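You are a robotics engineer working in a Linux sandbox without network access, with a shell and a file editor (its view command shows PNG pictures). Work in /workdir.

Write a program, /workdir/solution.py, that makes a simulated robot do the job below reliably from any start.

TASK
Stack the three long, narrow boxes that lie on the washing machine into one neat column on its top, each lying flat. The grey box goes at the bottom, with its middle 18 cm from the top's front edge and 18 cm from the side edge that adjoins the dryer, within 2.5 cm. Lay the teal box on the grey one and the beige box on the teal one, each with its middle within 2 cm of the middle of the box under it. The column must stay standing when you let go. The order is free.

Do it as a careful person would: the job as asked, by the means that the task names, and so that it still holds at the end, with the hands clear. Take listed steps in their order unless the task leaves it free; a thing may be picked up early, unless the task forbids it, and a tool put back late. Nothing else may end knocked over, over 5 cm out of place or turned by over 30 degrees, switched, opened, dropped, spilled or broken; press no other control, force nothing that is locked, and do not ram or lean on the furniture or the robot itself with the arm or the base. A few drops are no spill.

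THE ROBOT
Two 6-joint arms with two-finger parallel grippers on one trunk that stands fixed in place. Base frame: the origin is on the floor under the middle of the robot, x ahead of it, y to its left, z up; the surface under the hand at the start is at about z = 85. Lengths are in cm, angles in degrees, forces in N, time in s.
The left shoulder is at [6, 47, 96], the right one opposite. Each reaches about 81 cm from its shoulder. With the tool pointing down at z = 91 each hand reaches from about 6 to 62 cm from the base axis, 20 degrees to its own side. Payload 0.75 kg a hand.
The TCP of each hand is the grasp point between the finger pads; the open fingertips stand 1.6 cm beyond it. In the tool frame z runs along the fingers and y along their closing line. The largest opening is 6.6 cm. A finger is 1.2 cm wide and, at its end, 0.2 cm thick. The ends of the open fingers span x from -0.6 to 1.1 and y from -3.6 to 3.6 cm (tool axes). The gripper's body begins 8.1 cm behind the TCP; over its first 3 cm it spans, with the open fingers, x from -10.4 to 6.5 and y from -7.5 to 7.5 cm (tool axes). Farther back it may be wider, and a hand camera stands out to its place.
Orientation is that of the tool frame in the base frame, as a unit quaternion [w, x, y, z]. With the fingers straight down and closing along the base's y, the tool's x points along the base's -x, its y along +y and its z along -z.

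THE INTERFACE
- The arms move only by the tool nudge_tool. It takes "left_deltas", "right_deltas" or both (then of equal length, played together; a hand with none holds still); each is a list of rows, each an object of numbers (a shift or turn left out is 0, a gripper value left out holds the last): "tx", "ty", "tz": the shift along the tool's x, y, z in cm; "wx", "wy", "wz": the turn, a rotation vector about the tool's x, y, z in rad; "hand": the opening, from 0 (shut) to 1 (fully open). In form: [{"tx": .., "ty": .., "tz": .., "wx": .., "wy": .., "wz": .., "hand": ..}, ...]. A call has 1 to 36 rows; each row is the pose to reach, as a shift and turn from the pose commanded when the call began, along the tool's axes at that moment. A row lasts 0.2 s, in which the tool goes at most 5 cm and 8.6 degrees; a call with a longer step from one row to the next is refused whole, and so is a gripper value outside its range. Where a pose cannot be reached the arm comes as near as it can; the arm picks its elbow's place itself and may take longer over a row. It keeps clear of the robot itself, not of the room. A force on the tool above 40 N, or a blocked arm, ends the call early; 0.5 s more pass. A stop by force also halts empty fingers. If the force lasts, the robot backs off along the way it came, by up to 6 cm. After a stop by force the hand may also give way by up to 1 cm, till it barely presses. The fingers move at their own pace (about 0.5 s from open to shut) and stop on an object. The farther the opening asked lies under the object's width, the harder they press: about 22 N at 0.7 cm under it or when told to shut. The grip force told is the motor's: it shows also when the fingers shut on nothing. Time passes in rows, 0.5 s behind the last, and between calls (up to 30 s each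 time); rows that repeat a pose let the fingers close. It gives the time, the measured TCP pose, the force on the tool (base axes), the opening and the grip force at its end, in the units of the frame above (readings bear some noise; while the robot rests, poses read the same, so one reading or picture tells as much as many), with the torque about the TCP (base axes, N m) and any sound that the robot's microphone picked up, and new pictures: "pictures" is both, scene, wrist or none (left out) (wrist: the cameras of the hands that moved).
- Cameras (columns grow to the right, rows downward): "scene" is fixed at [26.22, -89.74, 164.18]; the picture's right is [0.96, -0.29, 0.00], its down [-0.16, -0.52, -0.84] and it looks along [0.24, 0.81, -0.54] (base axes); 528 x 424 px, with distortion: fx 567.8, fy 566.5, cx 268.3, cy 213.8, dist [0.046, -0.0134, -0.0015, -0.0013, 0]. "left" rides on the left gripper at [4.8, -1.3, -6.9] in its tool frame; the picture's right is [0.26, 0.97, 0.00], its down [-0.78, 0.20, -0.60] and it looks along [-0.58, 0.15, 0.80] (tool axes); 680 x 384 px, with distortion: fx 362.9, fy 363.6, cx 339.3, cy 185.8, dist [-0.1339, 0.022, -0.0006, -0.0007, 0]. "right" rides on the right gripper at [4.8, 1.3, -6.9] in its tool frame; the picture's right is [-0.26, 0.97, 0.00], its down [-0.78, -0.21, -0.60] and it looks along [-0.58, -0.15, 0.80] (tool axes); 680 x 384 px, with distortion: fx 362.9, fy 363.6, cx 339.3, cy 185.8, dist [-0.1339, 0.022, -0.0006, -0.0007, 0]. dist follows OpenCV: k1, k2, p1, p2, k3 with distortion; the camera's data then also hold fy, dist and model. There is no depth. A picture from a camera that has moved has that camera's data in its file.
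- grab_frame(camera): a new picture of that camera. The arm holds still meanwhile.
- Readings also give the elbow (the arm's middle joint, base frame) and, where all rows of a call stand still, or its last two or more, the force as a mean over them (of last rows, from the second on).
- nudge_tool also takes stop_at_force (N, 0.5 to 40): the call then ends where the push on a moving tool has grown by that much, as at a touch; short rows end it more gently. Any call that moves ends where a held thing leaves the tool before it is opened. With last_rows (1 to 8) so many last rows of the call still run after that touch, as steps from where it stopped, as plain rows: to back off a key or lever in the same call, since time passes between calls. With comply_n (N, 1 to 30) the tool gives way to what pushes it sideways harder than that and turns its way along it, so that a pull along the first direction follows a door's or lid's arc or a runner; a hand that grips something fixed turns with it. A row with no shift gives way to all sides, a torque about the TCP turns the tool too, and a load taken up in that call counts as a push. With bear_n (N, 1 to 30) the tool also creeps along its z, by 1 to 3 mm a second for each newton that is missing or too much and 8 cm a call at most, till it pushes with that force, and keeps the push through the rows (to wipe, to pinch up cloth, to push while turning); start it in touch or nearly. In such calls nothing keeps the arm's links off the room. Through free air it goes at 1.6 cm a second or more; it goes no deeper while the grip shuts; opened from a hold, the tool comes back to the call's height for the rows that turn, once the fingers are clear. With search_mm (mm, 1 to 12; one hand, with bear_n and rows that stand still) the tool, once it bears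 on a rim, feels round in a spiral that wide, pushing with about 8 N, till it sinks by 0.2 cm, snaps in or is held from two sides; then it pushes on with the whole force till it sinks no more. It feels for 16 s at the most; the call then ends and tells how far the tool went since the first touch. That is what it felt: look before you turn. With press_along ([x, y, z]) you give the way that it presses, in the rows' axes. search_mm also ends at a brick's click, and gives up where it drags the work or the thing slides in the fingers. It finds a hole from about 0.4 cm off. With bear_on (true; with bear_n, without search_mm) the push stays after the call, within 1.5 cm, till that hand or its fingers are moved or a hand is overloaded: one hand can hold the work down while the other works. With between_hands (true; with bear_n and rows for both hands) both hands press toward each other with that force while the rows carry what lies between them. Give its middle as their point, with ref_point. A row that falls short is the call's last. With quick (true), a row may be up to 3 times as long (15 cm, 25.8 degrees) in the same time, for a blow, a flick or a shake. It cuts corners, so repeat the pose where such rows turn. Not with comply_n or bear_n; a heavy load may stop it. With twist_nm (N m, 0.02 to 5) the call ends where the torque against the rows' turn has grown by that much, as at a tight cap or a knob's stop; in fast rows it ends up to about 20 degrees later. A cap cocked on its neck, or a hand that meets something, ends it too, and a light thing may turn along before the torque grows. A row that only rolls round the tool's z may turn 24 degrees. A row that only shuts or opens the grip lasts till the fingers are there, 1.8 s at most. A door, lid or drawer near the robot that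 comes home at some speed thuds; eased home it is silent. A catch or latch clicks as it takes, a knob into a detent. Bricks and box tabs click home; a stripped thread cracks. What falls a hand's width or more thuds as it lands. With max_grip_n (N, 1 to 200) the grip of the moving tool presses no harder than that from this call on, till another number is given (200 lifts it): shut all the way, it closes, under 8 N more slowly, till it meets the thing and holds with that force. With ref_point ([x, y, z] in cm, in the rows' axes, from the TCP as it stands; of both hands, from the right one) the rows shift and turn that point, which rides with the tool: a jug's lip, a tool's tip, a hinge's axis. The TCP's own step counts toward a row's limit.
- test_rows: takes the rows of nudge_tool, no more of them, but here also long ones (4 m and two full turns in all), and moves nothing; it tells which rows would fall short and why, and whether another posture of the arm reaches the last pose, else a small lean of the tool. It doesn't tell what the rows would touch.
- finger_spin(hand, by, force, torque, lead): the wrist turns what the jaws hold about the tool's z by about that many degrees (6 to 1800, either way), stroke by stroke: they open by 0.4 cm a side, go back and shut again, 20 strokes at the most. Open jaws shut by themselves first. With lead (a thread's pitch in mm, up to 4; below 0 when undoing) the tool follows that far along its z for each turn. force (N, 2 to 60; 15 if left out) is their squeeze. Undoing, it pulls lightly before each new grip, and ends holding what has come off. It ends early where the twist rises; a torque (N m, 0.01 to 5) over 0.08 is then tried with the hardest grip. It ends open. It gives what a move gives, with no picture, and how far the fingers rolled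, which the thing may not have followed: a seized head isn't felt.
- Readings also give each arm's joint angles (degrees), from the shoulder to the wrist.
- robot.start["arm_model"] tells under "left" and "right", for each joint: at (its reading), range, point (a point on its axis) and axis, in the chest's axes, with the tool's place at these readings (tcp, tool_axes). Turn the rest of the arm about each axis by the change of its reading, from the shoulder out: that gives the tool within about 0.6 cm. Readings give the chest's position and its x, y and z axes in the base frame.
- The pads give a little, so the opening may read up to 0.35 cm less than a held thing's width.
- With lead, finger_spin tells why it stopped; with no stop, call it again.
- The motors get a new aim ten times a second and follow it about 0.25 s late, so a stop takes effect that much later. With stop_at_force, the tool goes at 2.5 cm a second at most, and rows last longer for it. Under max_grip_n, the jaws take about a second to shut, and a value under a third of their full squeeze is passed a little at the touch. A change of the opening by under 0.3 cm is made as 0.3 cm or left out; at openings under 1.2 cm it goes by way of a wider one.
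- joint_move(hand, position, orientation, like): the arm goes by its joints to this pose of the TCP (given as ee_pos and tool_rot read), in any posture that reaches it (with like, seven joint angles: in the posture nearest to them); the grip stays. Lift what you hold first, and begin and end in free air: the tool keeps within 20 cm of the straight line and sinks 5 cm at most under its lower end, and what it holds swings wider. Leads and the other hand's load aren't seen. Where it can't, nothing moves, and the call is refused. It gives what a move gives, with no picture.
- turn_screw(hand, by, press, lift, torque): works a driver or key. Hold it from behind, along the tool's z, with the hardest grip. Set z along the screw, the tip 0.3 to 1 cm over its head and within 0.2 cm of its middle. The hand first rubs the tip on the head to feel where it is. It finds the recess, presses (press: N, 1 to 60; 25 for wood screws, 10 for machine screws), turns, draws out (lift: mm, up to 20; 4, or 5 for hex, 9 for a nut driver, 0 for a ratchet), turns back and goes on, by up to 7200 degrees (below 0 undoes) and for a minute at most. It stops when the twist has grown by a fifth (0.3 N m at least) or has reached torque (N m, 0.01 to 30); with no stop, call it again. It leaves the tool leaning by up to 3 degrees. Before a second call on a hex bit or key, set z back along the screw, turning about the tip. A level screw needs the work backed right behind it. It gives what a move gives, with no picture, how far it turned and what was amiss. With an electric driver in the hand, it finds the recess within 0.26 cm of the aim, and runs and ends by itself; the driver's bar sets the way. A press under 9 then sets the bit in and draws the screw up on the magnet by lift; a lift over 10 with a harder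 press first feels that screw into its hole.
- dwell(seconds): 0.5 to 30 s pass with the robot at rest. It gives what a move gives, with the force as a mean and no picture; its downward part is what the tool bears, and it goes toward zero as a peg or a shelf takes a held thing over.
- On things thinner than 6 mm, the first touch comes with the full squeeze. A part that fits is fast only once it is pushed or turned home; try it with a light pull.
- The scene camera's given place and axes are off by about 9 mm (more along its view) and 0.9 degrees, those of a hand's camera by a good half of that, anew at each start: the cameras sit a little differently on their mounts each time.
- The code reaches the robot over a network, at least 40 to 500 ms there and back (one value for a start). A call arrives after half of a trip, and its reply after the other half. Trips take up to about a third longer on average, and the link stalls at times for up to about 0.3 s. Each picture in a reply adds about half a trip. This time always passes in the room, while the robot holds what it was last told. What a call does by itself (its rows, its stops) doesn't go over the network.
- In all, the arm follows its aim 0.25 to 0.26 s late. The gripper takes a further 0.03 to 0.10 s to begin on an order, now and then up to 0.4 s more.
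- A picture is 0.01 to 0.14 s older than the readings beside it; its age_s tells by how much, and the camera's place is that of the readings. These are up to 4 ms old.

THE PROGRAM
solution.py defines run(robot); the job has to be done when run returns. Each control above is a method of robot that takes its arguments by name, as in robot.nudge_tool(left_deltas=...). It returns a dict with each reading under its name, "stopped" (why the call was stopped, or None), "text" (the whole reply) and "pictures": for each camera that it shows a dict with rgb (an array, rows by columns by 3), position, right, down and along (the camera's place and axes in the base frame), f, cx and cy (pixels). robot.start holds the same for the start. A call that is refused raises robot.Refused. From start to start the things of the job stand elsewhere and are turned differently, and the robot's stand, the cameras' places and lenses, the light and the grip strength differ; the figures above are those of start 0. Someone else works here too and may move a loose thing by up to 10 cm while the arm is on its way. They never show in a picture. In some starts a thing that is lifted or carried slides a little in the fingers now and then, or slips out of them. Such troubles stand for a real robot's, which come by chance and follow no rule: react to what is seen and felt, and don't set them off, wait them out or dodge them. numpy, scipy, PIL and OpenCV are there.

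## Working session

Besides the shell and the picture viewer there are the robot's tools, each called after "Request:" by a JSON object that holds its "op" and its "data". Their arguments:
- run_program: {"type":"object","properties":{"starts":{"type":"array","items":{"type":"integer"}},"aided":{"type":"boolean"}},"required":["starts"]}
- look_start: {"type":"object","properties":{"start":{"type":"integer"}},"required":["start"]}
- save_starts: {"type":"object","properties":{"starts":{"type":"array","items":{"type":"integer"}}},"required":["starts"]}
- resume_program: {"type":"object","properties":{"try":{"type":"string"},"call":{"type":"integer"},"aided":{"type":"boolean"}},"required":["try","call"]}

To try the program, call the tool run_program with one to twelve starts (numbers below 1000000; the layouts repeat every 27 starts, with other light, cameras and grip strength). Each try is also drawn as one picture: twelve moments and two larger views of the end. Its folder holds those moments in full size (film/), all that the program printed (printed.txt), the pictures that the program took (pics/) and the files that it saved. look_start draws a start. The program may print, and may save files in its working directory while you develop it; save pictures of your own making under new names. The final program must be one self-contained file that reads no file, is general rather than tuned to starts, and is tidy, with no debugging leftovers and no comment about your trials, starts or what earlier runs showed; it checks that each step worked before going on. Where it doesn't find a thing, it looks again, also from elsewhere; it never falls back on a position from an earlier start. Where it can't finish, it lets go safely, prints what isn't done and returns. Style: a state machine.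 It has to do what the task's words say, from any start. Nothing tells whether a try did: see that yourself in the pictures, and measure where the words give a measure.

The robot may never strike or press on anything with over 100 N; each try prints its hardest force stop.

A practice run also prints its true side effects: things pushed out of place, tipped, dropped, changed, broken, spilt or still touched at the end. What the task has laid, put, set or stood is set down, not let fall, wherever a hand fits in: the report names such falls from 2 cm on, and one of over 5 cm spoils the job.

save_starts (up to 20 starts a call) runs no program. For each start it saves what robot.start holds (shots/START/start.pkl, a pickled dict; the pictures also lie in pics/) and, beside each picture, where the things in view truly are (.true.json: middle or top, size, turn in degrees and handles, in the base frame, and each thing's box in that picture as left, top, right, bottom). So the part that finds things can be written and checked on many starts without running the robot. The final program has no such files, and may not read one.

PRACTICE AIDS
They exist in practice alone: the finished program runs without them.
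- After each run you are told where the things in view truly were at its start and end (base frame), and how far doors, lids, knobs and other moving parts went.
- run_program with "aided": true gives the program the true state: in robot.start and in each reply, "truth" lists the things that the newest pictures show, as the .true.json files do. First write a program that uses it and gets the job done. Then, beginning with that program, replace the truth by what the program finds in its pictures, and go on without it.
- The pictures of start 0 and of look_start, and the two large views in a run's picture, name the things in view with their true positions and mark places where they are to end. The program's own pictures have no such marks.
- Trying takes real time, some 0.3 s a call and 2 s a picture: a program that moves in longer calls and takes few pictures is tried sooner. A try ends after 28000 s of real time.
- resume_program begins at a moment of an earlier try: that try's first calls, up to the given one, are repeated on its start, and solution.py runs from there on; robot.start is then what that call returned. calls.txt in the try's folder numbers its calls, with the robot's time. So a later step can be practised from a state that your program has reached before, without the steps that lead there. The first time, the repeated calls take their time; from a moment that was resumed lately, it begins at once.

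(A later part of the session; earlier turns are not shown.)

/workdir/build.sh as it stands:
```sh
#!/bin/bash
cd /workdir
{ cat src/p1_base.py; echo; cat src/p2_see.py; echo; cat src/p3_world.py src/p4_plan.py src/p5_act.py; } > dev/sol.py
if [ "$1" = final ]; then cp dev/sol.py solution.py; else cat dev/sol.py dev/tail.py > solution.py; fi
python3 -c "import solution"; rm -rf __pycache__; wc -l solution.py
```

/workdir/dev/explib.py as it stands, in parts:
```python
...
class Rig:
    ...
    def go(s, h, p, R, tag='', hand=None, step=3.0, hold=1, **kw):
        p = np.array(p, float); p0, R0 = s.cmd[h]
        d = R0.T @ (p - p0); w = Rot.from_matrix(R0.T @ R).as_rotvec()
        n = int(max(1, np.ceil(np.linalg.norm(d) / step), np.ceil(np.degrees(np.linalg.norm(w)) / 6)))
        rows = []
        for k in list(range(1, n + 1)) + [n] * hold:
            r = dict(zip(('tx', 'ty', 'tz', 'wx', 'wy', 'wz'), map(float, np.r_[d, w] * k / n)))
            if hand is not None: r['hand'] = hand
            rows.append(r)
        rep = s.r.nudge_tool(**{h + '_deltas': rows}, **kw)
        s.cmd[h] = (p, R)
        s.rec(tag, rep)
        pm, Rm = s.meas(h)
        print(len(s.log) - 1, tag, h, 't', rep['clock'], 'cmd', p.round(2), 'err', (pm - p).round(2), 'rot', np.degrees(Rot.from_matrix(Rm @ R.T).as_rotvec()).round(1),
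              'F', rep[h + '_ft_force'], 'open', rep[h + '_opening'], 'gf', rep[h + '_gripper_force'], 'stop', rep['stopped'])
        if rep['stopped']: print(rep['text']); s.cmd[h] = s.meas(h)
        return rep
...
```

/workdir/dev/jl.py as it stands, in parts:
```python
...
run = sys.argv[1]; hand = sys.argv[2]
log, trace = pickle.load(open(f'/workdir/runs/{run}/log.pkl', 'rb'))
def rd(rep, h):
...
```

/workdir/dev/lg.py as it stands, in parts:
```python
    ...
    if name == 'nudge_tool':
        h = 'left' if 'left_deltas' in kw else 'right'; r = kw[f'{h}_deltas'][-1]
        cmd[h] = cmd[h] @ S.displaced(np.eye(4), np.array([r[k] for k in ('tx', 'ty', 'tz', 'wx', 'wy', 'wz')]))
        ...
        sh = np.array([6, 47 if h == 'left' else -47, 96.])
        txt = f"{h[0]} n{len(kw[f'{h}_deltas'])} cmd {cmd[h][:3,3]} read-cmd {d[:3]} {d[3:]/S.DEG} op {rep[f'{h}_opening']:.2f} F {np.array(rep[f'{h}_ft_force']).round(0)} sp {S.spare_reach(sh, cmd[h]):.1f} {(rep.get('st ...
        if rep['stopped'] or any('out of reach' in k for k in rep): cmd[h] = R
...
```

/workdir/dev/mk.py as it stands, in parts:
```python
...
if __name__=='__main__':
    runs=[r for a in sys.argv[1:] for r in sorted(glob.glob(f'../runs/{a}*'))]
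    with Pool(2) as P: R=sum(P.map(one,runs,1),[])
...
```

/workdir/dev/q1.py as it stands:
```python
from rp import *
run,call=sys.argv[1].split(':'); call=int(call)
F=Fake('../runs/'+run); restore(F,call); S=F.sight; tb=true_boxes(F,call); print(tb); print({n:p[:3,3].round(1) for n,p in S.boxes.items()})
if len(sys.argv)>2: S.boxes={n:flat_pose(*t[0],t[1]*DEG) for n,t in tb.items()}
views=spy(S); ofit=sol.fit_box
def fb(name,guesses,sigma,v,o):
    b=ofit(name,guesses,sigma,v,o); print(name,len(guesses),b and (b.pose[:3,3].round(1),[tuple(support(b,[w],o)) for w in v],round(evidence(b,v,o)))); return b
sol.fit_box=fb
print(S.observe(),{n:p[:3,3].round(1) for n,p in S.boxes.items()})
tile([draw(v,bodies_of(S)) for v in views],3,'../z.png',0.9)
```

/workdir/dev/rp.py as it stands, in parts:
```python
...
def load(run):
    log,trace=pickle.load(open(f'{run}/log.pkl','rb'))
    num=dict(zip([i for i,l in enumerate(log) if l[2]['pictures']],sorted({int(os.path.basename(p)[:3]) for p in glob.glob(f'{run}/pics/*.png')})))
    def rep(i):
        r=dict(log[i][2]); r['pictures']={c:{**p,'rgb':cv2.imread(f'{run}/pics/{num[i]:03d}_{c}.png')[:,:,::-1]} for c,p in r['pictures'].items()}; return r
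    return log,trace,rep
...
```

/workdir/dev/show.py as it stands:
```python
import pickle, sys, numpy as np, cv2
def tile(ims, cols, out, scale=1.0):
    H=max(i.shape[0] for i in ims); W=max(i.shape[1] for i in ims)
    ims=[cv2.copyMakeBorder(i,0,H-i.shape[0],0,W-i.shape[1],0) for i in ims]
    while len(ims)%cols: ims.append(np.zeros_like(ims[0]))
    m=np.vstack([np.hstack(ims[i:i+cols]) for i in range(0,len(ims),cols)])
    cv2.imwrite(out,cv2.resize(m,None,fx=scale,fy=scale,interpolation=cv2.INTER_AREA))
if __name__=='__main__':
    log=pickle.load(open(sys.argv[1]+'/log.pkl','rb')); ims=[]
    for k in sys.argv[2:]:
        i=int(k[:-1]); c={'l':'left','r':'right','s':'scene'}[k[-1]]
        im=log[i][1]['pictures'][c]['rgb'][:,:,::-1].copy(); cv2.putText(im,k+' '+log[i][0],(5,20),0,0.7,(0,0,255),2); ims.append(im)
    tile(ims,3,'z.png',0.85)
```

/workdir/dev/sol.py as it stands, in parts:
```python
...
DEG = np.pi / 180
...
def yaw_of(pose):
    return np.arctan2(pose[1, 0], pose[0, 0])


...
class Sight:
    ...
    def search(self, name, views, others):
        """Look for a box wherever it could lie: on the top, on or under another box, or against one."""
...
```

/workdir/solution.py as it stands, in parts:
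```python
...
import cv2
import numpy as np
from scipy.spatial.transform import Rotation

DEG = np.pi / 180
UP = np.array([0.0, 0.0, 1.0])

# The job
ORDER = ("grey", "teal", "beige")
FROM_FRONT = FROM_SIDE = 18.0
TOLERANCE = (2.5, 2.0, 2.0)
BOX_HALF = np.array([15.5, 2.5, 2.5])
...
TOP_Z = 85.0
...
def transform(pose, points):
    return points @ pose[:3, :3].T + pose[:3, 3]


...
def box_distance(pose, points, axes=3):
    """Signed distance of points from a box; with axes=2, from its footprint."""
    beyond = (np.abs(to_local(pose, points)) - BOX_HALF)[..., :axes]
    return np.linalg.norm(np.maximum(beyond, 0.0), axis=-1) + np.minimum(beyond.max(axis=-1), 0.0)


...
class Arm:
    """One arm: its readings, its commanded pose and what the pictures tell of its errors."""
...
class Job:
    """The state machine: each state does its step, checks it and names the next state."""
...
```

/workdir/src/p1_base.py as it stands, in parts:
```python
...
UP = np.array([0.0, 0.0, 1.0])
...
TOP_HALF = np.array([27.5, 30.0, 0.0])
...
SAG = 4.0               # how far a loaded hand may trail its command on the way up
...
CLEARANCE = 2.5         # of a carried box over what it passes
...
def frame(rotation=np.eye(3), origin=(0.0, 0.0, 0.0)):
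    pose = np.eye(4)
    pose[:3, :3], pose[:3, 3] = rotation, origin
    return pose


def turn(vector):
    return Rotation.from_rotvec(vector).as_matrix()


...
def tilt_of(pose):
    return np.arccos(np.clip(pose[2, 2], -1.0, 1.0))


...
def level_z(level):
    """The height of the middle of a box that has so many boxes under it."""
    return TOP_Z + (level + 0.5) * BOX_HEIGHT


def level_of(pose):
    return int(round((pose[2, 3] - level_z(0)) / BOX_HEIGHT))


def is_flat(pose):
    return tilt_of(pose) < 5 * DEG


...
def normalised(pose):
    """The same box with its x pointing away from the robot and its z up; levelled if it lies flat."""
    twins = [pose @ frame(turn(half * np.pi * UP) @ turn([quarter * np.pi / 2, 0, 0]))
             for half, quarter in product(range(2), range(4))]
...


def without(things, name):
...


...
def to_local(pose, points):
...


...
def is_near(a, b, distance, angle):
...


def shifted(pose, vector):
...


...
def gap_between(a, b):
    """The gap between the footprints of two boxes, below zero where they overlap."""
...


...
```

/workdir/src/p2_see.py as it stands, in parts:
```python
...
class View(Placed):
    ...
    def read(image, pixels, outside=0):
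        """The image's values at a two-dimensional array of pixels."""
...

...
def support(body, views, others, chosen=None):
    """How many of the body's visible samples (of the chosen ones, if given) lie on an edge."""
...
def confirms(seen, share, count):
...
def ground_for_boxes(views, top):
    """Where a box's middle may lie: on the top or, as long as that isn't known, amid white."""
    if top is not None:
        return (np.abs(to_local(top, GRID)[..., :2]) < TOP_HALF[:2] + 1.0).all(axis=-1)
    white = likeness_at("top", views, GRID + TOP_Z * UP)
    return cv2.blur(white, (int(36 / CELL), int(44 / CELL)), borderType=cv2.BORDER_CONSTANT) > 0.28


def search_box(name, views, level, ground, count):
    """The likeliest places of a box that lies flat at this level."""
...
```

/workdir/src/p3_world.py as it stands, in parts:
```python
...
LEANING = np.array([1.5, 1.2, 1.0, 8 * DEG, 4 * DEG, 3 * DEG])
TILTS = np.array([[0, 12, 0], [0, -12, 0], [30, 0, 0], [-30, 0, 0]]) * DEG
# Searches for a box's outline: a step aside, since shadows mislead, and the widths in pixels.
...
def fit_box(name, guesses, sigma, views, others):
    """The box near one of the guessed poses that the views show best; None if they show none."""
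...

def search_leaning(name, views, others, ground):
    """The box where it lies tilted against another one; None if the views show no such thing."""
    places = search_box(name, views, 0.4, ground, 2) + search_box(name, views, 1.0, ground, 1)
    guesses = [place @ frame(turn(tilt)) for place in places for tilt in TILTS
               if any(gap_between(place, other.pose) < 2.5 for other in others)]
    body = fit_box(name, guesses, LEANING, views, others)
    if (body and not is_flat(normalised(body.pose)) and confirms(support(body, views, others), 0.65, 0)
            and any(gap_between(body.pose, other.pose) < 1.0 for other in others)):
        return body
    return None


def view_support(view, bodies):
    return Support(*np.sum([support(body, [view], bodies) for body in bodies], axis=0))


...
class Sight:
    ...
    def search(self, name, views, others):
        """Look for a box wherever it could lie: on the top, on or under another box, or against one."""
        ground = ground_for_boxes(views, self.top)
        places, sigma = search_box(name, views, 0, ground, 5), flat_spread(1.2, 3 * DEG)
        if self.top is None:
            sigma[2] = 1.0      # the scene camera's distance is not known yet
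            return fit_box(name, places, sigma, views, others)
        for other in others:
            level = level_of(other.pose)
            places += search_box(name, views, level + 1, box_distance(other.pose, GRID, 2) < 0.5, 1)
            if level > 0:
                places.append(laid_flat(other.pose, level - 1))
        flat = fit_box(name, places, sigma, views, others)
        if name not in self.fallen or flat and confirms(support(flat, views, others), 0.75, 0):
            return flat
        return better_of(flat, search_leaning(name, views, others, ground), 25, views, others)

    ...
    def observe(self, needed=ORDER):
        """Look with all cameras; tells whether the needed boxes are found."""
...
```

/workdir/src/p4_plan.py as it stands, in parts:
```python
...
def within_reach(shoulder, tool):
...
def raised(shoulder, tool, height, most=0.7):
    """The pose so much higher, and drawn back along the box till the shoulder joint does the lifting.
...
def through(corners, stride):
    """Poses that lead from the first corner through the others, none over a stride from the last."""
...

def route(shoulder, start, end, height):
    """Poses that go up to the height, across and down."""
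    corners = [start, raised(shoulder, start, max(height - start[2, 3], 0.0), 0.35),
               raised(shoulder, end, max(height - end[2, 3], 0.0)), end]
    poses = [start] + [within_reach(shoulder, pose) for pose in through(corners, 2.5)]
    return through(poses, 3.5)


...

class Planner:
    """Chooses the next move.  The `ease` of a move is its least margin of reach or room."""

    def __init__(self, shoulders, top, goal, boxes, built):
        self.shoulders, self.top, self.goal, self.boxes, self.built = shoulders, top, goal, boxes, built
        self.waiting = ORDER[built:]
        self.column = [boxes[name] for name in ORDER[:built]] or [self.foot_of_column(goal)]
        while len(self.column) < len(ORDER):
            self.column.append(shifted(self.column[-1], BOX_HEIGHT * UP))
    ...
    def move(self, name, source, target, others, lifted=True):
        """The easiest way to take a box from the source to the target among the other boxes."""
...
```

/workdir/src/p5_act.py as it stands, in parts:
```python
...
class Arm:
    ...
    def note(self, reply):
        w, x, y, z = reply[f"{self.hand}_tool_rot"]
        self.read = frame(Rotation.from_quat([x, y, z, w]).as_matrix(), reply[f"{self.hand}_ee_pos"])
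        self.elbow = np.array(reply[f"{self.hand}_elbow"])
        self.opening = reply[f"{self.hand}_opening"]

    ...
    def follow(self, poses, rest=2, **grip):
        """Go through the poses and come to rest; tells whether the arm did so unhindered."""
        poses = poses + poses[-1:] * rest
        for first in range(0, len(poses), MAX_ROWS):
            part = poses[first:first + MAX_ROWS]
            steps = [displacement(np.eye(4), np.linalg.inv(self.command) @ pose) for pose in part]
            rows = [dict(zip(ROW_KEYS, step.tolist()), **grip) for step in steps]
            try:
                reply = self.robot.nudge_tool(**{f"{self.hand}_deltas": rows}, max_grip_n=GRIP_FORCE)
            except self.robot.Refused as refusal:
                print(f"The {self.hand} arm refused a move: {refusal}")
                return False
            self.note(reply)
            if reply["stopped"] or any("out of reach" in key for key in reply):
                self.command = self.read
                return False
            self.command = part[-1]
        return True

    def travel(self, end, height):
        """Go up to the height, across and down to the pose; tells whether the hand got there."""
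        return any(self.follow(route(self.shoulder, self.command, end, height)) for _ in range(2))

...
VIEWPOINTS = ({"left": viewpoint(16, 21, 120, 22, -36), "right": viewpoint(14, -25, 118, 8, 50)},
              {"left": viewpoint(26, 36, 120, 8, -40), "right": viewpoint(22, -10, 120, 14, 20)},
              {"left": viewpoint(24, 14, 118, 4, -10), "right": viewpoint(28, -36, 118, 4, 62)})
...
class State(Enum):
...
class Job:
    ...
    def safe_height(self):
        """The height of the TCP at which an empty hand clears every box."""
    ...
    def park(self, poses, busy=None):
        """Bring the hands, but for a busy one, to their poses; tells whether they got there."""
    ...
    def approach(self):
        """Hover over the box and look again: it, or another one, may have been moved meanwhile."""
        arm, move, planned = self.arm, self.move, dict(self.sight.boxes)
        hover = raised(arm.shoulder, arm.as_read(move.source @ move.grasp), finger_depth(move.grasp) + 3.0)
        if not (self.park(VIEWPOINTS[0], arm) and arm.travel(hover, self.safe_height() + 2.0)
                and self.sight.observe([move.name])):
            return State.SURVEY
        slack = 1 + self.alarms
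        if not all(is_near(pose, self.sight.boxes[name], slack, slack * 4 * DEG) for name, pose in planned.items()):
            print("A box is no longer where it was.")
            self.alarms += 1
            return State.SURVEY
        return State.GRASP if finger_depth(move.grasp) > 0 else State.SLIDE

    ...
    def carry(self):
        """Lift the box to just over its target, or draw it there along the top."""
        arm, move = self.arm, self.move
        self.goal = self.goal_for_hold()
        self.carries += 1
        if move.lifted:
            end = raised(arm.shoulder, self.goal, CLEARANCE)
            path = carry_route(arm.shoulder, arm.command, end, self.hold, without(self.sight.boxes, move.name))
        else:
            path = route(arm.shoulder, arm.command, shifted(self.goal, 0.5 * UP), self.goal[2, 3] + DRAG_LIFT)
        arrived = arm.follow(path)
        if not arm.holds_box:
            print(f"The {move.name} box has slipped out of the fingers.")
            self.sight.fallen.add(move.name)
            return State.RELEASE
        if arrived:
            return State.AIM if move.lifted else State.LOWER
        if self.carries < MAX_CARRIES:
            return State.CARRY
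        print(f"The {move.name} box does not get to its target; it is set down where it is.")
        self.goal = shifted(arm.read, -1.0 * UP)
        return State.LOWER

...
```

View /workdir/runs/015_start108/film.png

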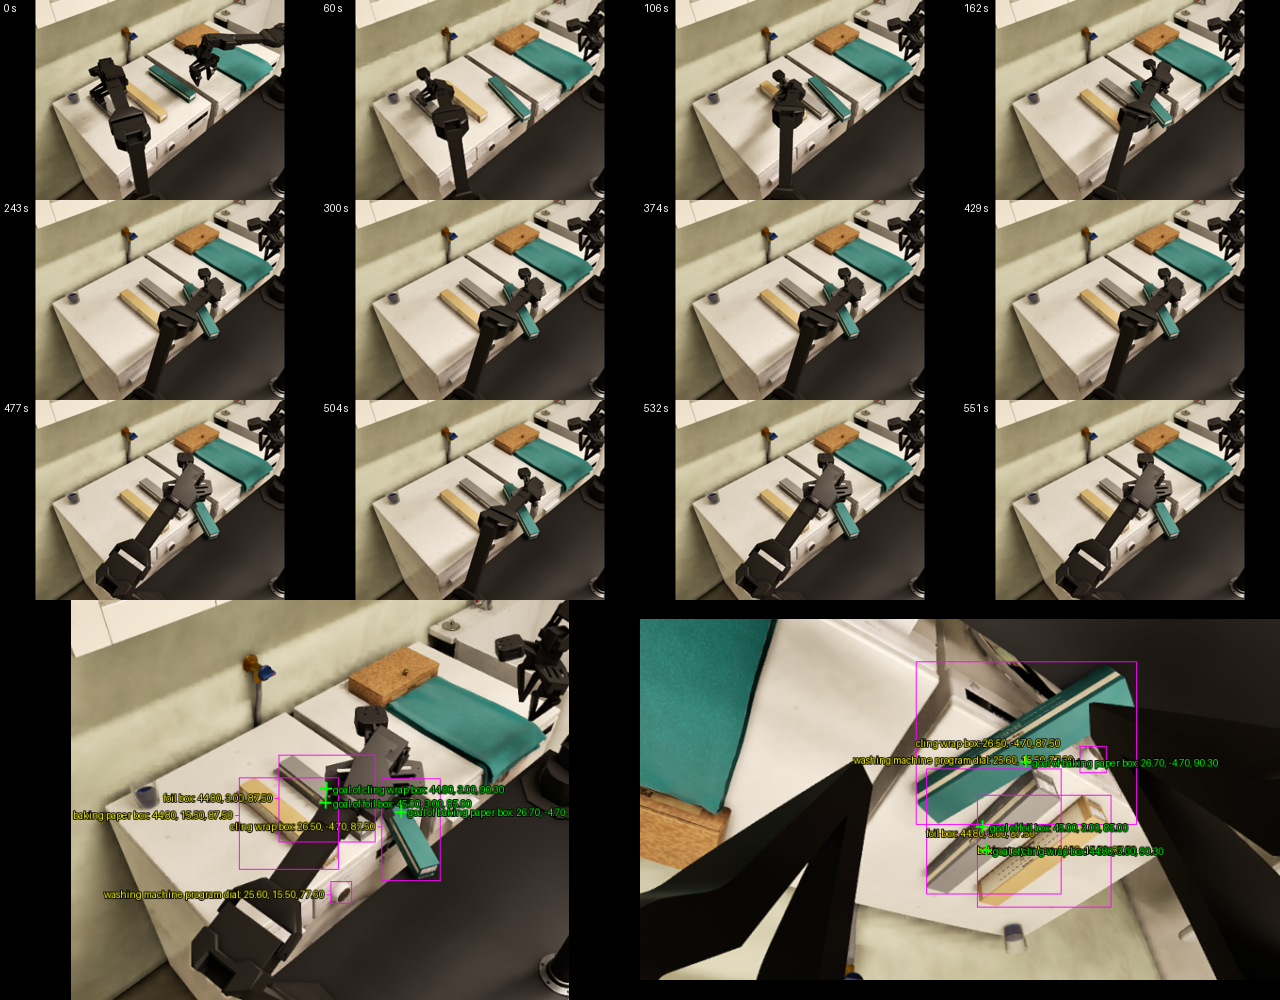

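```bash
cd /workdir/dev && cat > sl.py <<'E'
from rp import *
np.set_printoptions(precision=1,suppress=True,linewidth=220)
tot=0
for run in [r for a in sys.argv[1:] for r in sorted(glob.glob(f'../runs/{a}*'))]:
    log,trace=pickle.load(open(f'{run}/log.pkl','rb'))
    if not trace or not isinstance(trace[0],dict) or 'move' not in trace[0]: continue
    seq=''
    for k,t in enumerate(trace):
        if t['state']!='CARRY' or trace[k-1]['state']!='GRASP': continue
        m=t['move']; rep=log[t['call']][2]; h=m[0]; g=log[trace[k-1]['call']]; 
        gi=max(i for i in range(trace[k-1]['call']+1) if log[i][0]=='nudge_tool'); gr=log[gi][2]
        slip=trace[k+1]['state']=='RELEASE'; seq+=(m[1][0].upper() if slip else m[1][0]) if m[5] else '~'
        if slip:
            nx=[u for u in trace[k:] if u['state']=='SURVEY'][0]; a=t['boxes'][m[1]]; b=nx['boxes'][m[1]]
            print(os.path.basename(run),t['call'],h[0],m[1][0],re.search(r'row (\d+)',rep['stopped'] or 'row 0').group(1),'hand moved',np.array(rep[h+'_ee_pos'])-gr[h+'_ee_pos'],'box moved',b[:3,3]-a[:3,3],round((yaw_of(b)-yaw_of(a))/DEG),'op',rep[h+'_opening'],'F',np.array(rep[h+'_ft_force']),'grip',gr[h+'_gripper_force'],gr[h+'_opening'],rep.get('heard',''))
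    print('  ',os.path.basename(run),seq,end=';') if any(c.isupper() for c in seq) else None
    tot+=len(seq.replace('~',''))
    if any(c.isupper() for c in seq): print()
print(tot)
E
OMP_NUM_THREADS=1 python3 sl.py 011 012 013 014;  OMP_NUM_THREADS=1 python3 sl.py 015; cat ../runs/015_start108/calls.txt | sed -n '88,92p;105,109p' | cut -c1-260
```

```text
011_start13 15 l g 6 hand moved [-2.4 -0.3  9.5] box moved [-1.3  0.5  0. ] -1 op 2.15 F [ 7.6 -3.9  3.4] grip 11.4 4.88 
   011_start13 Ggtb;
011_start14 15 r t 8 hand moved [-11.6   0.2   5.5] box moved [-4.5 -0.2  0. ] -3 op 2.26 F [-3.7 -7.4 -1.8] grip 13.0 4.91 
   011_start14 Ttgtb;
011_start15 40 l g 7 hand moved [-1.7 -3.9 10.4] box moved [-0.5  0.7  0. ] 1 op 1.33 F [ 4.8 -2.3  1.9] grip 12.6 4.9 
   011_start15 ~Ggbtb;
011_start16 107 l b 8 hand moved [-2.5 -0.8 15.2] box moved [-1.7 -0.2  0. ] 0 op 1.63 F [-3.7  2.6 -3.7] grip 11.2 4.9 
   011_start16 ~gbtBb;
012_start20 15 r t 7 hand moved [-7.5  0.8  5.5] box moved [-1.5 -0.7  0. ] 0 op 0.0 F [-1.  -0.9 -0.1] grip 18.3 4.88 
   012_start20 Tgtb;
014_start23 95 l t 8 hand moved [-4.9  0.2 13.4] box moved [-4.4  1.   0. ] -2 op 3.37 F [ -9.   29.8 -10.3] grip 12.2 4.9 
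   014_start23 ~ggTtbb;
64
015_start104 96 l t 7 hand moved [-4.8  0.1 11.4] box moved [-2.5  0.8  0. ] 0 op 1.47 F [  4.6 -13.6   4.8] grip 12.6 4.92 
   015_start104 tgbTtb;
015_start105 17 r t 6 hand moved [-3.4 -0.4  9. ] box moved [-1.6 -0.6  0. ] -1 op 1.6 F [-0.3 -0.2  0.7] grip 12.2 4.93 
015_start105 34 r t 6 hand moved [-3.6 -0.3  9.6] box moved [-1.9 -0.7  0. ] 0 op 1.83 F [-1.5 -1.  -1.2] grip 13.3 4.91 
   015_start105 TTtgbtb;
015_start107 36 r t 9 hand moved [-7.3  2.8 10.5] box moved [-4.4 -0.5  0. ] 2 op 1.85 F [1.7 7.5 2.5] grip 11.3 4.91 
015_start107 53 r t 9 hand moved [-3.1  1.7 10.4] box moved [-2.9  0.5  0. ] -7 op 3.37 F [ 8.3 20.1  0.9] grip 11.2 4.91 
015_start107 118 l t 8 hand moved [-5.4  0.4 13.1] box moved [-3.5  2.2  0. ] -3 op 1.33 F [-3.  12.8 -3.9] grip 11.0 4.91 
015_start107 135 l t 7 hand moved [-4.8  1.1 12.2] box moved [-2.9  2.2  0. ] 7 op 1.73 F [ 0.6  0.2 -0.1] grip 10.5 4.91 
   015_start107 ~TTgbTTtb;
015_start108 90 l t 7 hand moved [-4.9  0.8 12.5] box moved [-2.8  1.6  0. ] -2 op 1.02 F [ 2.9 -8.3  2.3] grip 12.7 4.91 
015_start108 107 l t 10 hand moved [-3.8  2.7 15.9] box moved [-6.2  0.1  0. ] -12 op 2.92 F [-11.3  30.2 -12. ] grip 12.8 4.91 thud
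   015_start108 tgbTT;
015_start109 17 l g 7 hand moved [-1.9 -3.1 10.4] box moved [-1.   0.9  0. ] 1 op 1.58 F [ 3.  -1.8  2.7] grip 12.5 4.9 
015_start109 34 l g 5 hand moved [-0.7  0.1  9.6] box moved [-0.6  0.5  0. ] 0 op 1.3 F [ 3.9 -2.7  1.7] grip 13.2 4.9 
   015_start109 GGgttb;
015_start111 111 l b 6 hand moved [-1.5 -0.1 11.4] box moved [-1.   0.4  0. ] -1 op 1.04 F [-1.4  1.9 -1.4] grip 12.1 4.9 
015_start111 128 l b 5 hand moved [-1.2  0.5  9.4] box moved [-0.9  0.6  0. ] 0 op 2.6 F [-1.9  2.6 -1.5] grip 12.8 4.9 
   015_start111 ~gbtBBb;
63
88 142.0 s grab_frame
89 142.2 s grab_frame
90 145.7 s nudge_tool
91 147.5 s nudge_tool
92 152.0 s nudge_tool
105 170.9 s grab_frame
106 171.2 s grab_frame
107 174.2 s nudge_tool
108 176.4 s nudge_tool
109 180.5 s nudge_tool
```

```bash
cd /workdir && cat > dev/mkres.py <<'E'
import pickle,sys
F=float(sys.argv[1]); cases={}
for a in sys.argv[2:]:
    run,call=a.split(':'); call=int(call)
    log,_=pickle.load(open(f'/workdir/runs/{run}/log.pkl','rb')); kw=log[call][1]
    h='left' if 'left_deltas' in kw else 'right'
    gi=max(i for i in range(call) if log[i][0]=='nudge_tool')
    cases[a]=(h,log[gi][2][h+'_ee_pos'],[{k:round(v,4) for k,v in r.items()} for r in kw[h+'_deltas']]); print(a,'resume at',gi)
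open('/workdir/solution.py','w').write(f'''import numpy as np
CASES={cases!r}
def run(robot):
    a,(h,p,rows)=min(CASES.items(),key=lambda c:np.linalg.norm(np.subtract(robot.start[c[1][0]+"_ee_pos"],c[1][1])))
    r=robot.nudge_tool(**{{h+"_deltas":[dict(hand=0.0)]*4}},max_grip_n={F})
    print(a,"grip",r[h+"_gripper_force"],r[h+"_opening"])
    r=robot.nudge_tool(**{{h+"_deltas":rows}},max_grip_n={F})
    print(r["stopped"],r[h+"_opening"],r[h+"_gripper_force"],r[h+"_ee_pos"])
''')
E
python3 dev/mkres.py 21 015_start111:128 015_start109:34 015_start105:34 015_start108:107
```

```text
015_start111:128 resume at 125
015_start109:34 resume at 31
015_start105:34 resume at 31
015_start108:107 resume at 104
```

Request:
{"op": "resume_program", "data": {"try": "015_start109", "call": 31, "aided": false}}

```text
start 109: the program ran to its end; ended at 73 s after 2 calls; force stops 0; side effects: foil box was let fall 4 cm into its place; picture: runs/016_start109/film.png
truly, at the start (base frame, cm): foil box middle [49.3, 22.2, 87.5], turned 0.0 degrees; washing machine top top [54.5, 10.0, 85.0], turned -90.0 degrees; cling wrap box middle [56.9, -14.8, 87.5], turned 0.0 degrees; baking paper box middle [55.1, 9.7, 87.5], turned 0.0 degrees; washing machine power button middle [26.4, -5.0, 76.0], slid to -0.0 (shut 0.0, open 0.2); washing machine start button middle [26.4, -15.5, 76.0], slid to -0.0 (shut 0.0, open 0.2); washing machine program dial middle [25.6, 10.5, 77.6], turned to 0.0 degrees (shut 0.0, open 315.0); tumble dryer water tank middle [31.8, -34.2, 76.8], slid to 0.0 (shut 0.0, open 20.0)
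truly, at the end (base frame, cm): foil box middle [47.6, 23.7, 87.5], turned 1.0 degrees; washing machine top top [54.5, 10.0, 85.0], turned -90.0 degrees; cling wrap box middle [56.9, -14.8, 87.5], turned 0.0 degrees; baking paper box middle [55.1, 9.7, 87.5], turned 0.0 degrees; washing machine soap drawer middle [34.7, 28.6, 77.0], slid to 0.0 (shut 0.0, open 20.0); detergent cup middle [73.3, 33.0, 88.5], turned -90.0 degrees; washing machine program dial middle [25.6, 10.5, 77.6], turned to 0.0 degrees (shut 0.0, open 315.0); washing machine power button middle [26.4, -5.0, 76.0], slid to -0.0 (shut 0.0, open 0.2); washing machine start button middle [26.4, -15.5, 76.0], slid to -0.0 (shut 0.0, open 0.2)
truly, parts that move: washing machine power button slides from 0 (shut) to 2 (open) mm: -0 at the start, -0 to -0 on the way, -0 at the end; washing machine start button slides from 0 (shut) to 2 (open) mm: -0 at the start, -0 to -0 on the way, -0 at the end; washing machine program dial turns from 0 (shut) to 315 (open) degrees: 0 at the start, 0 to 0 on the way, 0 at the end; tumble dryer water tank slides from 0 (shut) to 200 (open) mm: 0 at the start, 0 to 0 on the way, 0 at the end; washing machine soap drawer slides from 0 (shut) to 200 (open) mm: 0 at the start, 0 to 0 on the way, 0 at the end
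015_start109:34 grip 18.8 4.87
stopped in row 5 (left hand): the held thing left the tool; the commanded pose is now the measured one 1.15 0.0 [47.87, 23.06, 97.18]
```

Request:
{"op": "resume_program", "data": {"try": "015_start105", "call": 31, "aided": false}}

```text
start 105: the program ran to its end; ended at 64 s after 2 calls; force stops 0; side effects: none; picture: runs/017_start105/film.png
truly, at the start (base frame, cm): foil box middle [62.9, 32.7, 87.5], turned 0.0 degrees; cling wrap box middle [48.8, -4.8, 87.5], turned 0.0 degrees; baking paper box middle [52.1, 18.1, 87.5], turned 0.0 degrees; washing machine start button middle [26.4, -5.5, 76.0], slid to -0.0 (shut 0.0, open 0.2); washing machine power button middle [26.4, 5.0, 76.0], slid to -0.0 (shut 0.0, open 0.2); washing machine program dial middle [25.6, 20.5, 77.6], turned to 0.0 degrees (shut 0.0, open 315.0); tumble dryer water tank middle [31.8, -24.2, 76.8], slid to 0.0 (shut 0.0, open 20.0); washing machine soap drawer middle [34.7, 38.6, 77.0], slid to 0.0 (shut 0.0, open 20.0)
truly, at the end (base frame, cm): foil box middle [62.9, 32.7, 87.5], turned 0.0 degrees; cling wrap box middle [45.4, -6.1, 87.5], turned -1.0 degrees; baking paper box middle [52.1, 18.1, 87.5], turned 0.0 degrees; washing machine water valve middle [77.7, -1.0, 104.0], turned to 90.0 degrees (shut 0.0, open 90.0); washing machine program dial middle [25.6, 20.5, 77.6], turned to 0.0 degrees (shut 0.0, open 315.0); hand towel middle [40.3, -45.0, 85.8], its own corners [[23.2, -32.5, 79.3], [22.6, -33.3, 80.4], [21.7, -33.7, 81.1], [21.5, -32.9, 84.1]], 24% lying open
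truly, parts that move: washing machine start button slides from 0 (shut) to 2 (open) mm: -0 at the start, -0 to -0 on the way, -0 at the end; washing machine power button slides from 0 (shut) to 2 (open) mm: -0 at the start, -0 to -0 on the way, -0 at the end; washing machine program dial turns from 0 (shut) to 315 (open) degrees: 0 at the start, 0 to 0 on the way, 0 at the end; tumble dryer water tank slides from 0 (shut) to 200 (open) mm: 0 at the start, 0 to 0 on the way, 0 at the end; washing machine soap drawer slides from 0 (shut) to 200 (open) mm: 0 at the start, 0 to 0 on the way, 0 at the end; washing machine water valve turns from 0 (shut) to 90 (open) degrees: 90 at the start, 90 to 90 on the way, 90 at the end; clothespin box lid turns from 0 (shut) to 100 (open) degrees: -0 at the start, -0 to -0 on the way, -0 at the end; tumble dryer program dial turns from 0 (shut) to 315 (open) degrees: 0 at the start, 0 to 0 on the way, 0 at the end
015_start105:34 grip 21.7 4.87
stopped in row 6 (right hand): the held thing left the tool; the commanded pose is now the measured one 0.85 0.1 [44.29, -5.54, 96.69]
```

```bash
cd /workdir && ./build.sh && cd dev && OMP_NUM_THREADS=1 python3 q1.py 015_start108:128 && cp ../z.png ../z1.png && OMP_NUM_THREADS=1 python3 q1.py 015_start108:110 && python3 -c "
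import cv2,numpy as np
cv2.imwrite('../z.png',np.vstack([cv2.imread('../z1.png'),cv2.imread('../z.png')]))"; rm ../z1.png
```

```text
1447 solution.py
{}
{'beige': array([45. , 16. , 87.5]), 'teal': array([26.4, -4.5, 87.5]), 'grey': array([45.1,  3.3, 87.5])}
beige 1 (array([45. , 16. , 87.5]), [(34, 68), (19, 19), (26, 26)], 55)
teal 1 None
teal 5 None
grey 1 (array([45.1,  3.3, 87.5]), [(54, 56), (28, 33), (70, 71)], 146)
False {'beige': array([45. , 15.9, 87.5]), 'teal': array([26.4, -4.5, 87.5]), 'grey': array([45.1,  3.3, 87.5])}
{}
{'beige': array([45. , 15.9, 87.5]), 'teal': array([33.6, -5. , 87.5]), 'grey': array([45. ,  3. , 87.5])}
beige 1 (array([45. , 15.8, 87.5]), [(21, 37), (50, 79), (84, 86)], 122)
teal 1 None
teal 5 None
grey 1 (array([45.1,  3.1, 87.5]), [(22, 25), (86, 86), (83, 86)], 187)
False {'beige': array([45. , 16. , 87.5]), 'teal': array([33.6, -5. , 87.5]), 'grey': array([45.1,  3.3, 87.5])}
```

View /workdir/z.png

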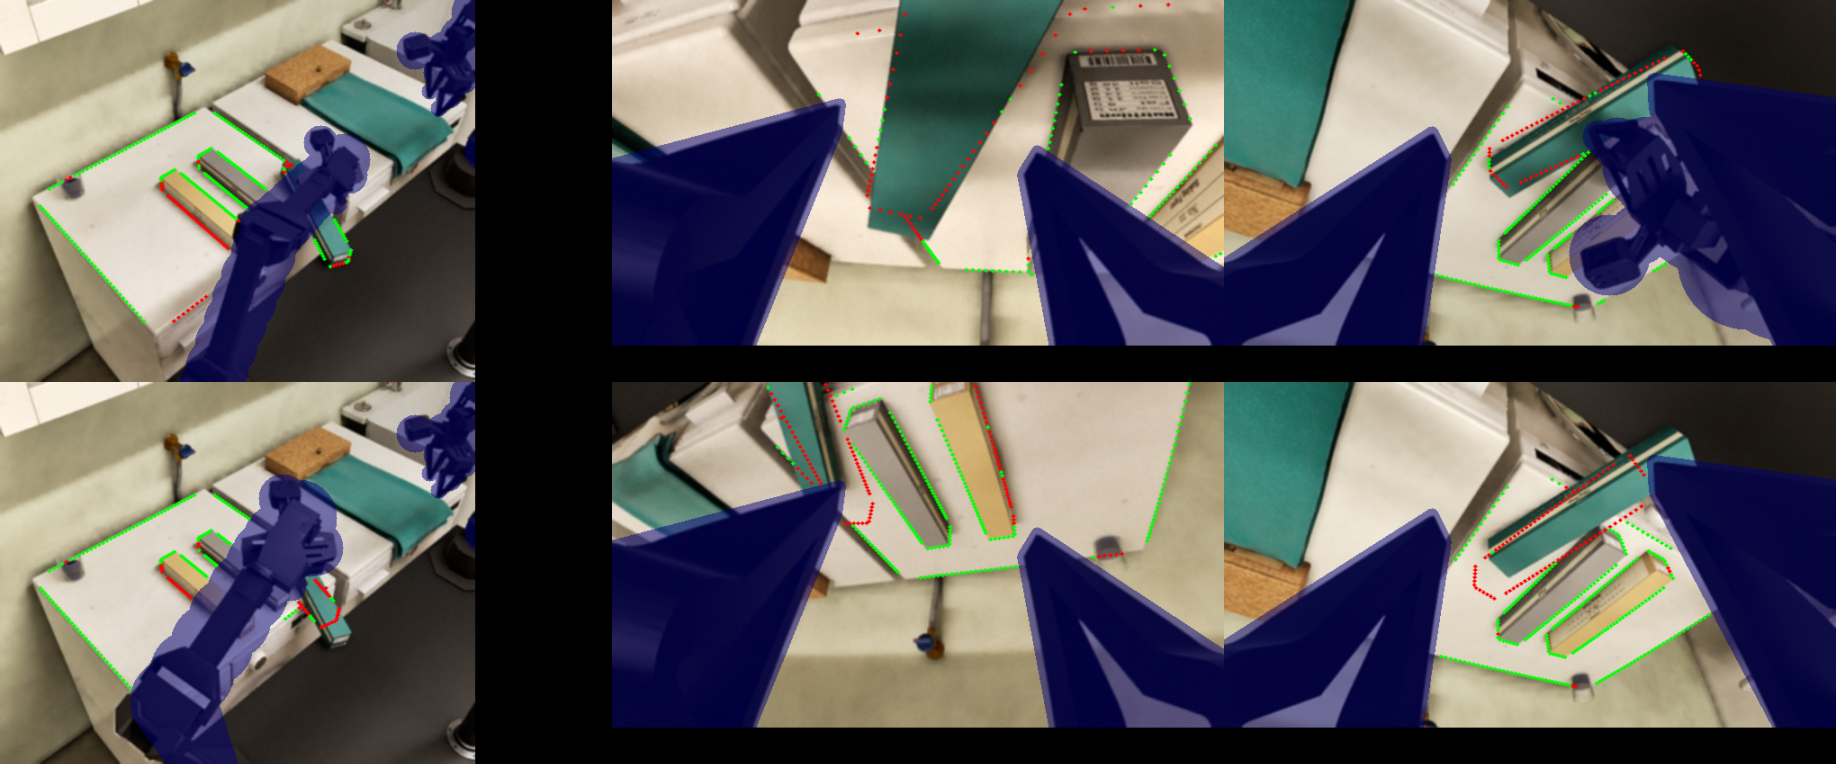

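```bash
cd /workdir && python3 - <<'E'
p='src/p1_base.py'; s=open(p).read()
s=s.replace("return tilt_of(pose) < 5 * DEG","return tilt_of(pose) < 2.5 * DEG")
open(p,'w').write(s)

p='src/p2_see.py'; s=open(p).read()
s=s.replace("TOP_HALF[:2] + 1.0).all(axis=-1)","TOP_HALF[:2] + 2.5).all(axis=-1)")
open(p,'w').write(s)

p='src/p3_world.py'; s=open(p).read()
old=s[s.index('def search_leaning'):s.index('def view_support')]
new='''def may_lean(pose, others, top, margin):
    """Whether a box lies so near another one, or its middle so near the top's edge, that it could tilt."""
    return (any(gap_between(pose, other.pose) < margin for other in others)
            or (np.abs(to_local(top, pose[:3, 3])[:2]) > TOP_HALF[:2] - margin).any())


def search_leaning(name, views, others, top):
    """The box where it lies tilted; None if the views show no such thing."""
    ground = ground_for_boxes(views, top)
    places = search_box(name, views, 0.2, ground, 2) + search_box(name, views, 1.0, ground, 1)
    guesses = [place @ frame(turn(tilt)) for place in places if may_lean(place, others, top, 4.0) for tilt in TILTS]
    body = fit_box(name, guesses, LEANING, views, others)
    if (body and not is_flat(normalised(body.pose)) and may_lean(body.pose, others, top, 1.5)
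            and confirms(support(body, views, others), 0.65, 0)):
        return body
    return None


'''
s=s.replace(old,new)
s=s.replace("search_leaning(name, views, others, ground), 25","search_leaning(name, views, others, self.top), 25")
s=s.replace("TILTS = np.array([[0, 12, 0], [0, -12, 0], [30, 0, 0], [-30, 0, 0]]) * DEG","TILTS = np.array([[0, 10, 0], [0, -10, 0], [30, 0, 0], [-30, 0, 0]]) * DEG")
s=s.replace("on the top, on or under another box, or against one.","on the top, on or under another box, or tilted.")
open(p,'w').write(s)

p='src/p4_plan.py'; s=open(p).read()
old=s[s.index('def route('):s.index('class Planner')]
new='''def route(shoulder, start, end, height, slant=0.0):
    """Poses that go up to the height (at this slant at most), across and down."""
    corners = [start, raised(shoulder, start, max(height - start[2, 3], 0.0), slant),
               raised(shoulder, end, max(height - end[2, 3], 0.0)), end]
    poses = [start] + [within_reach(shoulder, pose) for pose in through(corners, 2.5)]
    return through(poses, 3.5)


def carry_route(shoulder, start, goal, hold, others):
    """The lowest route to just over the goal on which the box (at `hold` in the tool frame) clears the others."""
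    level = max(level_of(shifted(start @ hold, -1.5 * UP)), level_of(goal @ hold))
    while True:
        height = level_z(level) + (goal - goal @ hold)[2, 3] + SAG + CLEARANCE
        path = route(shoulder, start, raised(shoulder, goal, CLEARANCE), height)
        if all(gap_between(tool @ hold, other) > (1.5 if level_of(other) == level else 6.5)
               for other in others if level_of(other) >= level for tool in path):
            return path
        level += 1


'''
s=s.replace(old,new)
open(p,'w').write(s)

p='src/p5_act.py'; s=open(p).read()
s=s.replace("route(self.shoulder, self.command, end, height)) for","route(self.shoulder, self.command, end, height, 0.35)) for")
s=s.replace("""            end = raised(arm.shoulder, self.goal, CLEARANCE)
            path = carry_route(arm.shoulder, arm.command, end, self.hold, without(self.sight.boxes, move.name))
""","""            others = without(self.sight.boxes, move.name)
            path = carry_route(arm.shoulder, arm.command, self.goal, self.hold, others)
""")
old=s[s.index("        if not (self.park(VIEWPOINTS[0], arm) and"):s.index("        return State.GRASP if finger_depth")]
new='''        if not (self.park(VIEWPOINTS[0], arm) and arm.travel(hover, self.safe_height() + 2.0)):
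            return State.SURVEY
        slack = 1 + self.alarms
        found = self.sight.observe([move.name] if self.alarms < 2 else [])
        if not found or not all(is_near(pose, self.sight.boxes[name], slack, slack * 4 * DEG)
                                for name, pose in planned.items()):
            print("A box is not seen where it was.")
            self.alarms += 1
            return State.SURVEY
'''
s=s.replace(old,new)
open(p,'w').write(s)
E
./build.sh; cd dev; export OMP_NUM_THREADS=1; sed -i 's/^views=spy(S); ofit/S.fallen={"teal"} if "108" in run else set()\nviews=spy(S); ofit/' q1.py; echo 'print({n:round(tilt_of(p)/DEG,1) for n,p in S.boxes.items()})' >> q1.py; for c in 128 124 110; do python3 q1.py 015_start108:$c; done
```

```text
1454 solution.py
{}
{'beige': array([45. , 16. , 87.5]), 'teal': array([26.4, -4.5, 87.5]), 'grey': array([45.1,  3.3, 87.5])}
beige 1 (array([45. , 16. , 87.5]), [(34, 68), (19, 19), (26, 26)], 55)
teal 1 None
teal 5 None
teal 12 (array([26.7, -4.7, 87.6]), [(31, 42), (46, 46), (61, 67)], 126)
grey 1 (array([45.1,  3.3, 87.5]), [(54, 56), (28, 32), (68, 69)], 145)
True {'beige': array([45. , 15.9, 87.5]), 'teal': array([26.8, -4.6, 87.6]), 'grey': array([45.1,  3.3, 87.5])}
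{'beige': np.float64(0.0), 'teal': np.float64(6.3), 'grey': np.float64(0.0)}
{}
{'beige': array([45. , 16. , 87.5]), 'teal': array([27.4, -4.9, 87.5]), 'grey': array([45.1,  3.3, 87.5])}
beige 1 (array([45. , 15.9, 87.5]), [(22, 39), (48, 80), (84, 86)], 118)
teal 1 (array([26.4, -4.5, 87.5]), [(36, 45), (39, 42), (12, 76)], 34)
teal 5 (array([26.4, -4.5, 87.5]), [(36, 45), (39, 42), (12, 76)], 34)
teal 12 (array([26.7, -4.6, 87.6]), [(34, 44), (38, 40), (71, 78)], 130)
grey 1 (array([45.1,  3.3, 87.5]), [(25, 27), (84, 86), (81, 83)], 186)
True {'beige': array([45. , 15.9, 87.5]), 'teal': array([26.8, -4.6, 87.6]), 'grey': array([45.1,  3.3, 87.5])}
{'beige': np.float64(0.0), 'teal': np.float64(6.0), 'grey': np.float64(0.0)}
{}
{'beige': array([45. , 15.9, 87.5]), 'teal': array([33.6, -5. , 87.5]), 'grey': array([45. ,  3. , 87.5])}
beige 1 (array([45. , 15.8, 87.5]), [(21, 37), (50, 79), (84, 86)], 122)
teal 1 None
teal 5 None
teal 12 (array([26.7, -4.8, 87.6]), [(30, 46), (31, 41), (73, 78)], 112)
grey 1 (array([45.1,  3.1, 87.5]), [(22, 25), (86, 86), (82, 82)], 188)
True {'beige': array([45. , 16. , 87.5]), 'teal': array([26.8, -4.6, 87.6]), 'grey': array([45.1,  3.3, 87.5])}
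{'beige': np.float64(0.0), 'teal': np.float64(6.1), 'grey': np.float64(0.0)}
```

```bash
cd /workdir && python3 - <<'E'
p='src/p4_plan.py'; s=open(p).read()
s=s.replace("level = max(level_of(shifted(start @ hold, -1.5 * UP)), level_of(goal @ hold))","level = level_of(goal @ hold)")
open(p,'w').write(s)
E
cat > dev/mkres2.py <<'E'
"""solution.py that goes on from a traced RELEASE of an earlier try"""
import pickle,sys,base64,subprocess
subprocess.run('./build.sh',cwd='/workdir')
run,call=sys.argv[1].split(':'); call=int(call)
log,trace=pickle.load(open(f'/workdir/runs/{run}/log.pkl','rb')); t=[u for u in trace if u['call']<=call][-1]
st={k:v for k,v in log[0][2].items()}
blob=base64.b64encode(pickle.dumps((st,t,sys.argv[2:]))).decode()
open('/workdir/solution.py','a').write(f'''
import base64
_ST,_T,_FALLEN=pickle.loads(base64.b64decode({blob!r}))
_init=Job.__init__
def _resume(self,robot):
    robot.start=_ST; _init(self,robot); S=self.sight
    S.boxes,S.top,S.scene_camera,S.whites,S.goal,S.fallen=dict(_T['boxes']),_T['top'],_T['scene'],dict(_T['whites']),_T['place'],set(_FALLEN)
    for h,a in self.arms.items(): vars(a).update(_T['arms'][h])
Job.__init__=_resume
''')
E
python3 dev/mkres2.py 015_start108:108 teal
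```

```text
1454 solution.py
```

Request:
{"op": "resume_program", "data": {"try": "015_start108", "call": 108, "aided": false}}

```text
start 108: the program ran to its end; ended at 255 s after 52 calls; force stops 0; side effects: none; picture: runs/018_start108/film.png
truly, at the start (base frame, cm): foil box middle [55.2, 26.7, 87.5], turned 0.0 degrees; washing machine top top [54.5, 15.0, 85.0], turned -90.0 degrees; cling wrap box middle [49.9, -8.2, 87.5], turned 0.0 degrees; baking paper box middle [50.2, 11.5, 87.5], turned 0.0 degrees; washing machine start button middle [26.4, -10.5, 76.0], slid to -0.0 (shut 0.0, open 0.2); washing machine soap drawer middle [34.7, 33.5, 77.0], slid to 0.0 (shut 0.0, open 20.0); washing machine power button middle [26.4, 0.0, 76.0], slid to -0.0 (shut 0.0, open 0.2); washing machine program dial middle [25.6, 15.5, 77.6], turned to 0.0 degrees (shut 0.0, open 315.0); detergent cup middle [75.0, 36.0, 88.5], turned -90.0 degrees; tumble dryer water tank middle [31.8, -29.2, 76.8], slid to 0.0 (shut 0.0, open 20.0)
truly, at the end (base frame, cm): foil box middle [44.8, 3.0, 87.5], turned -1.0 degrees; washing machine top top [54.5, 15.0, 85.0], turned -90.0 degrees; cling wrap box middle [45.1, 2.9, 92.5], turned 0.0 degrees; baking paper box middle [45.0, 2.7, 97.5], turned -1.0 degrees; washing machine program dial middle [25.6, 15.5, 77.6], turned to 0.0 degrees (shut 0.0, open 315.0)
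truly, parts that move: washing machine start button slides from 0 (shut) to 2 (open) mm: -0 at the start, -0 to -0 on the way, -0 at the end; washing machine soap drawer slides from 0 (shut) to 200 (open) mm: 0 at the start, 0 to 0 on the way, 0 at the end; washing machine power button slides from 0 (shut) to 2 (open) mm: -0 at the start, -0 to -0 on the way, -0 at the end; washing machine program dial turns from 0 (shut) to 315 (open) degrees: 0 at the start, 0 to 0 on the way, 0 at the end; tumble dryer water tank slides from 0 (shut) to 200 (open) mm: 0 at the start, 0 to 0 on the way, 0 at the end; washing machine water valve turns from 0 (shut) to 90 (open) degrees: 90 at the start, 90 to 90 on the way, 90 at the end; tumble dryer program dial turns from 0 (shut) to 315 (open) degrees: 0 at the start, 0 to 0 on the way, 0 at the end
4 left teal -> (45.1,3.3,L1,-1) p33 o-0.0 e3.0
28 left beige -> (45.3,3.3,L2,-0) p33 o-0.0 e3.0
The column stands: grey 0.2 cm off, teal 0.3 cm off, beige 0.2 cm off
```

```bash
cd /workdir && ./build.sh && cat >> solution.py <<'E'

# ---- experiment: carries in pieces, to see the sag on the way
_carry, _follow = Job.carry, Arm.follow
_C = np.array([[x, y, z] for x in np.linspace(-1, 1, 11) for y in (-1, 1) for z in (-1,)]) * BOX_HALF
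def _exp(self):
    arm = self.arm; rec = []
    def follow(poses, rest=2, **grip):
        for k in range(0, len(poses), 2):
            ok = _follow(arm, poses[k:k + 2], 0 if k + 2 < len(poses) else 2)
            if not ok: return False
            b = arm.read @ self.hold; pts = transform(b, _C)
            rec.append((arm.trail, min(box_distance(o, pts).min() for o in without(self.sight.boxes, self.move.name)), pts[:, 2].min() - TOP_Z, b[0, 3]))
        return True
    if self.move.lifted: arm.follow = follow
    try: return _carry(self)
    finally:
        vars(arm).pop('follow', None)
        if rec: r = np.array(rec); print('   sag %.1f near %.1f low %s minx %.1f' % (r[:, 0].min(), r[:, 1].min(), r[:, 2].round().astype(int).tolist(), r[:, 3].min()))
Job.carry = _exp
E
```

```text
1454 solution.py
```

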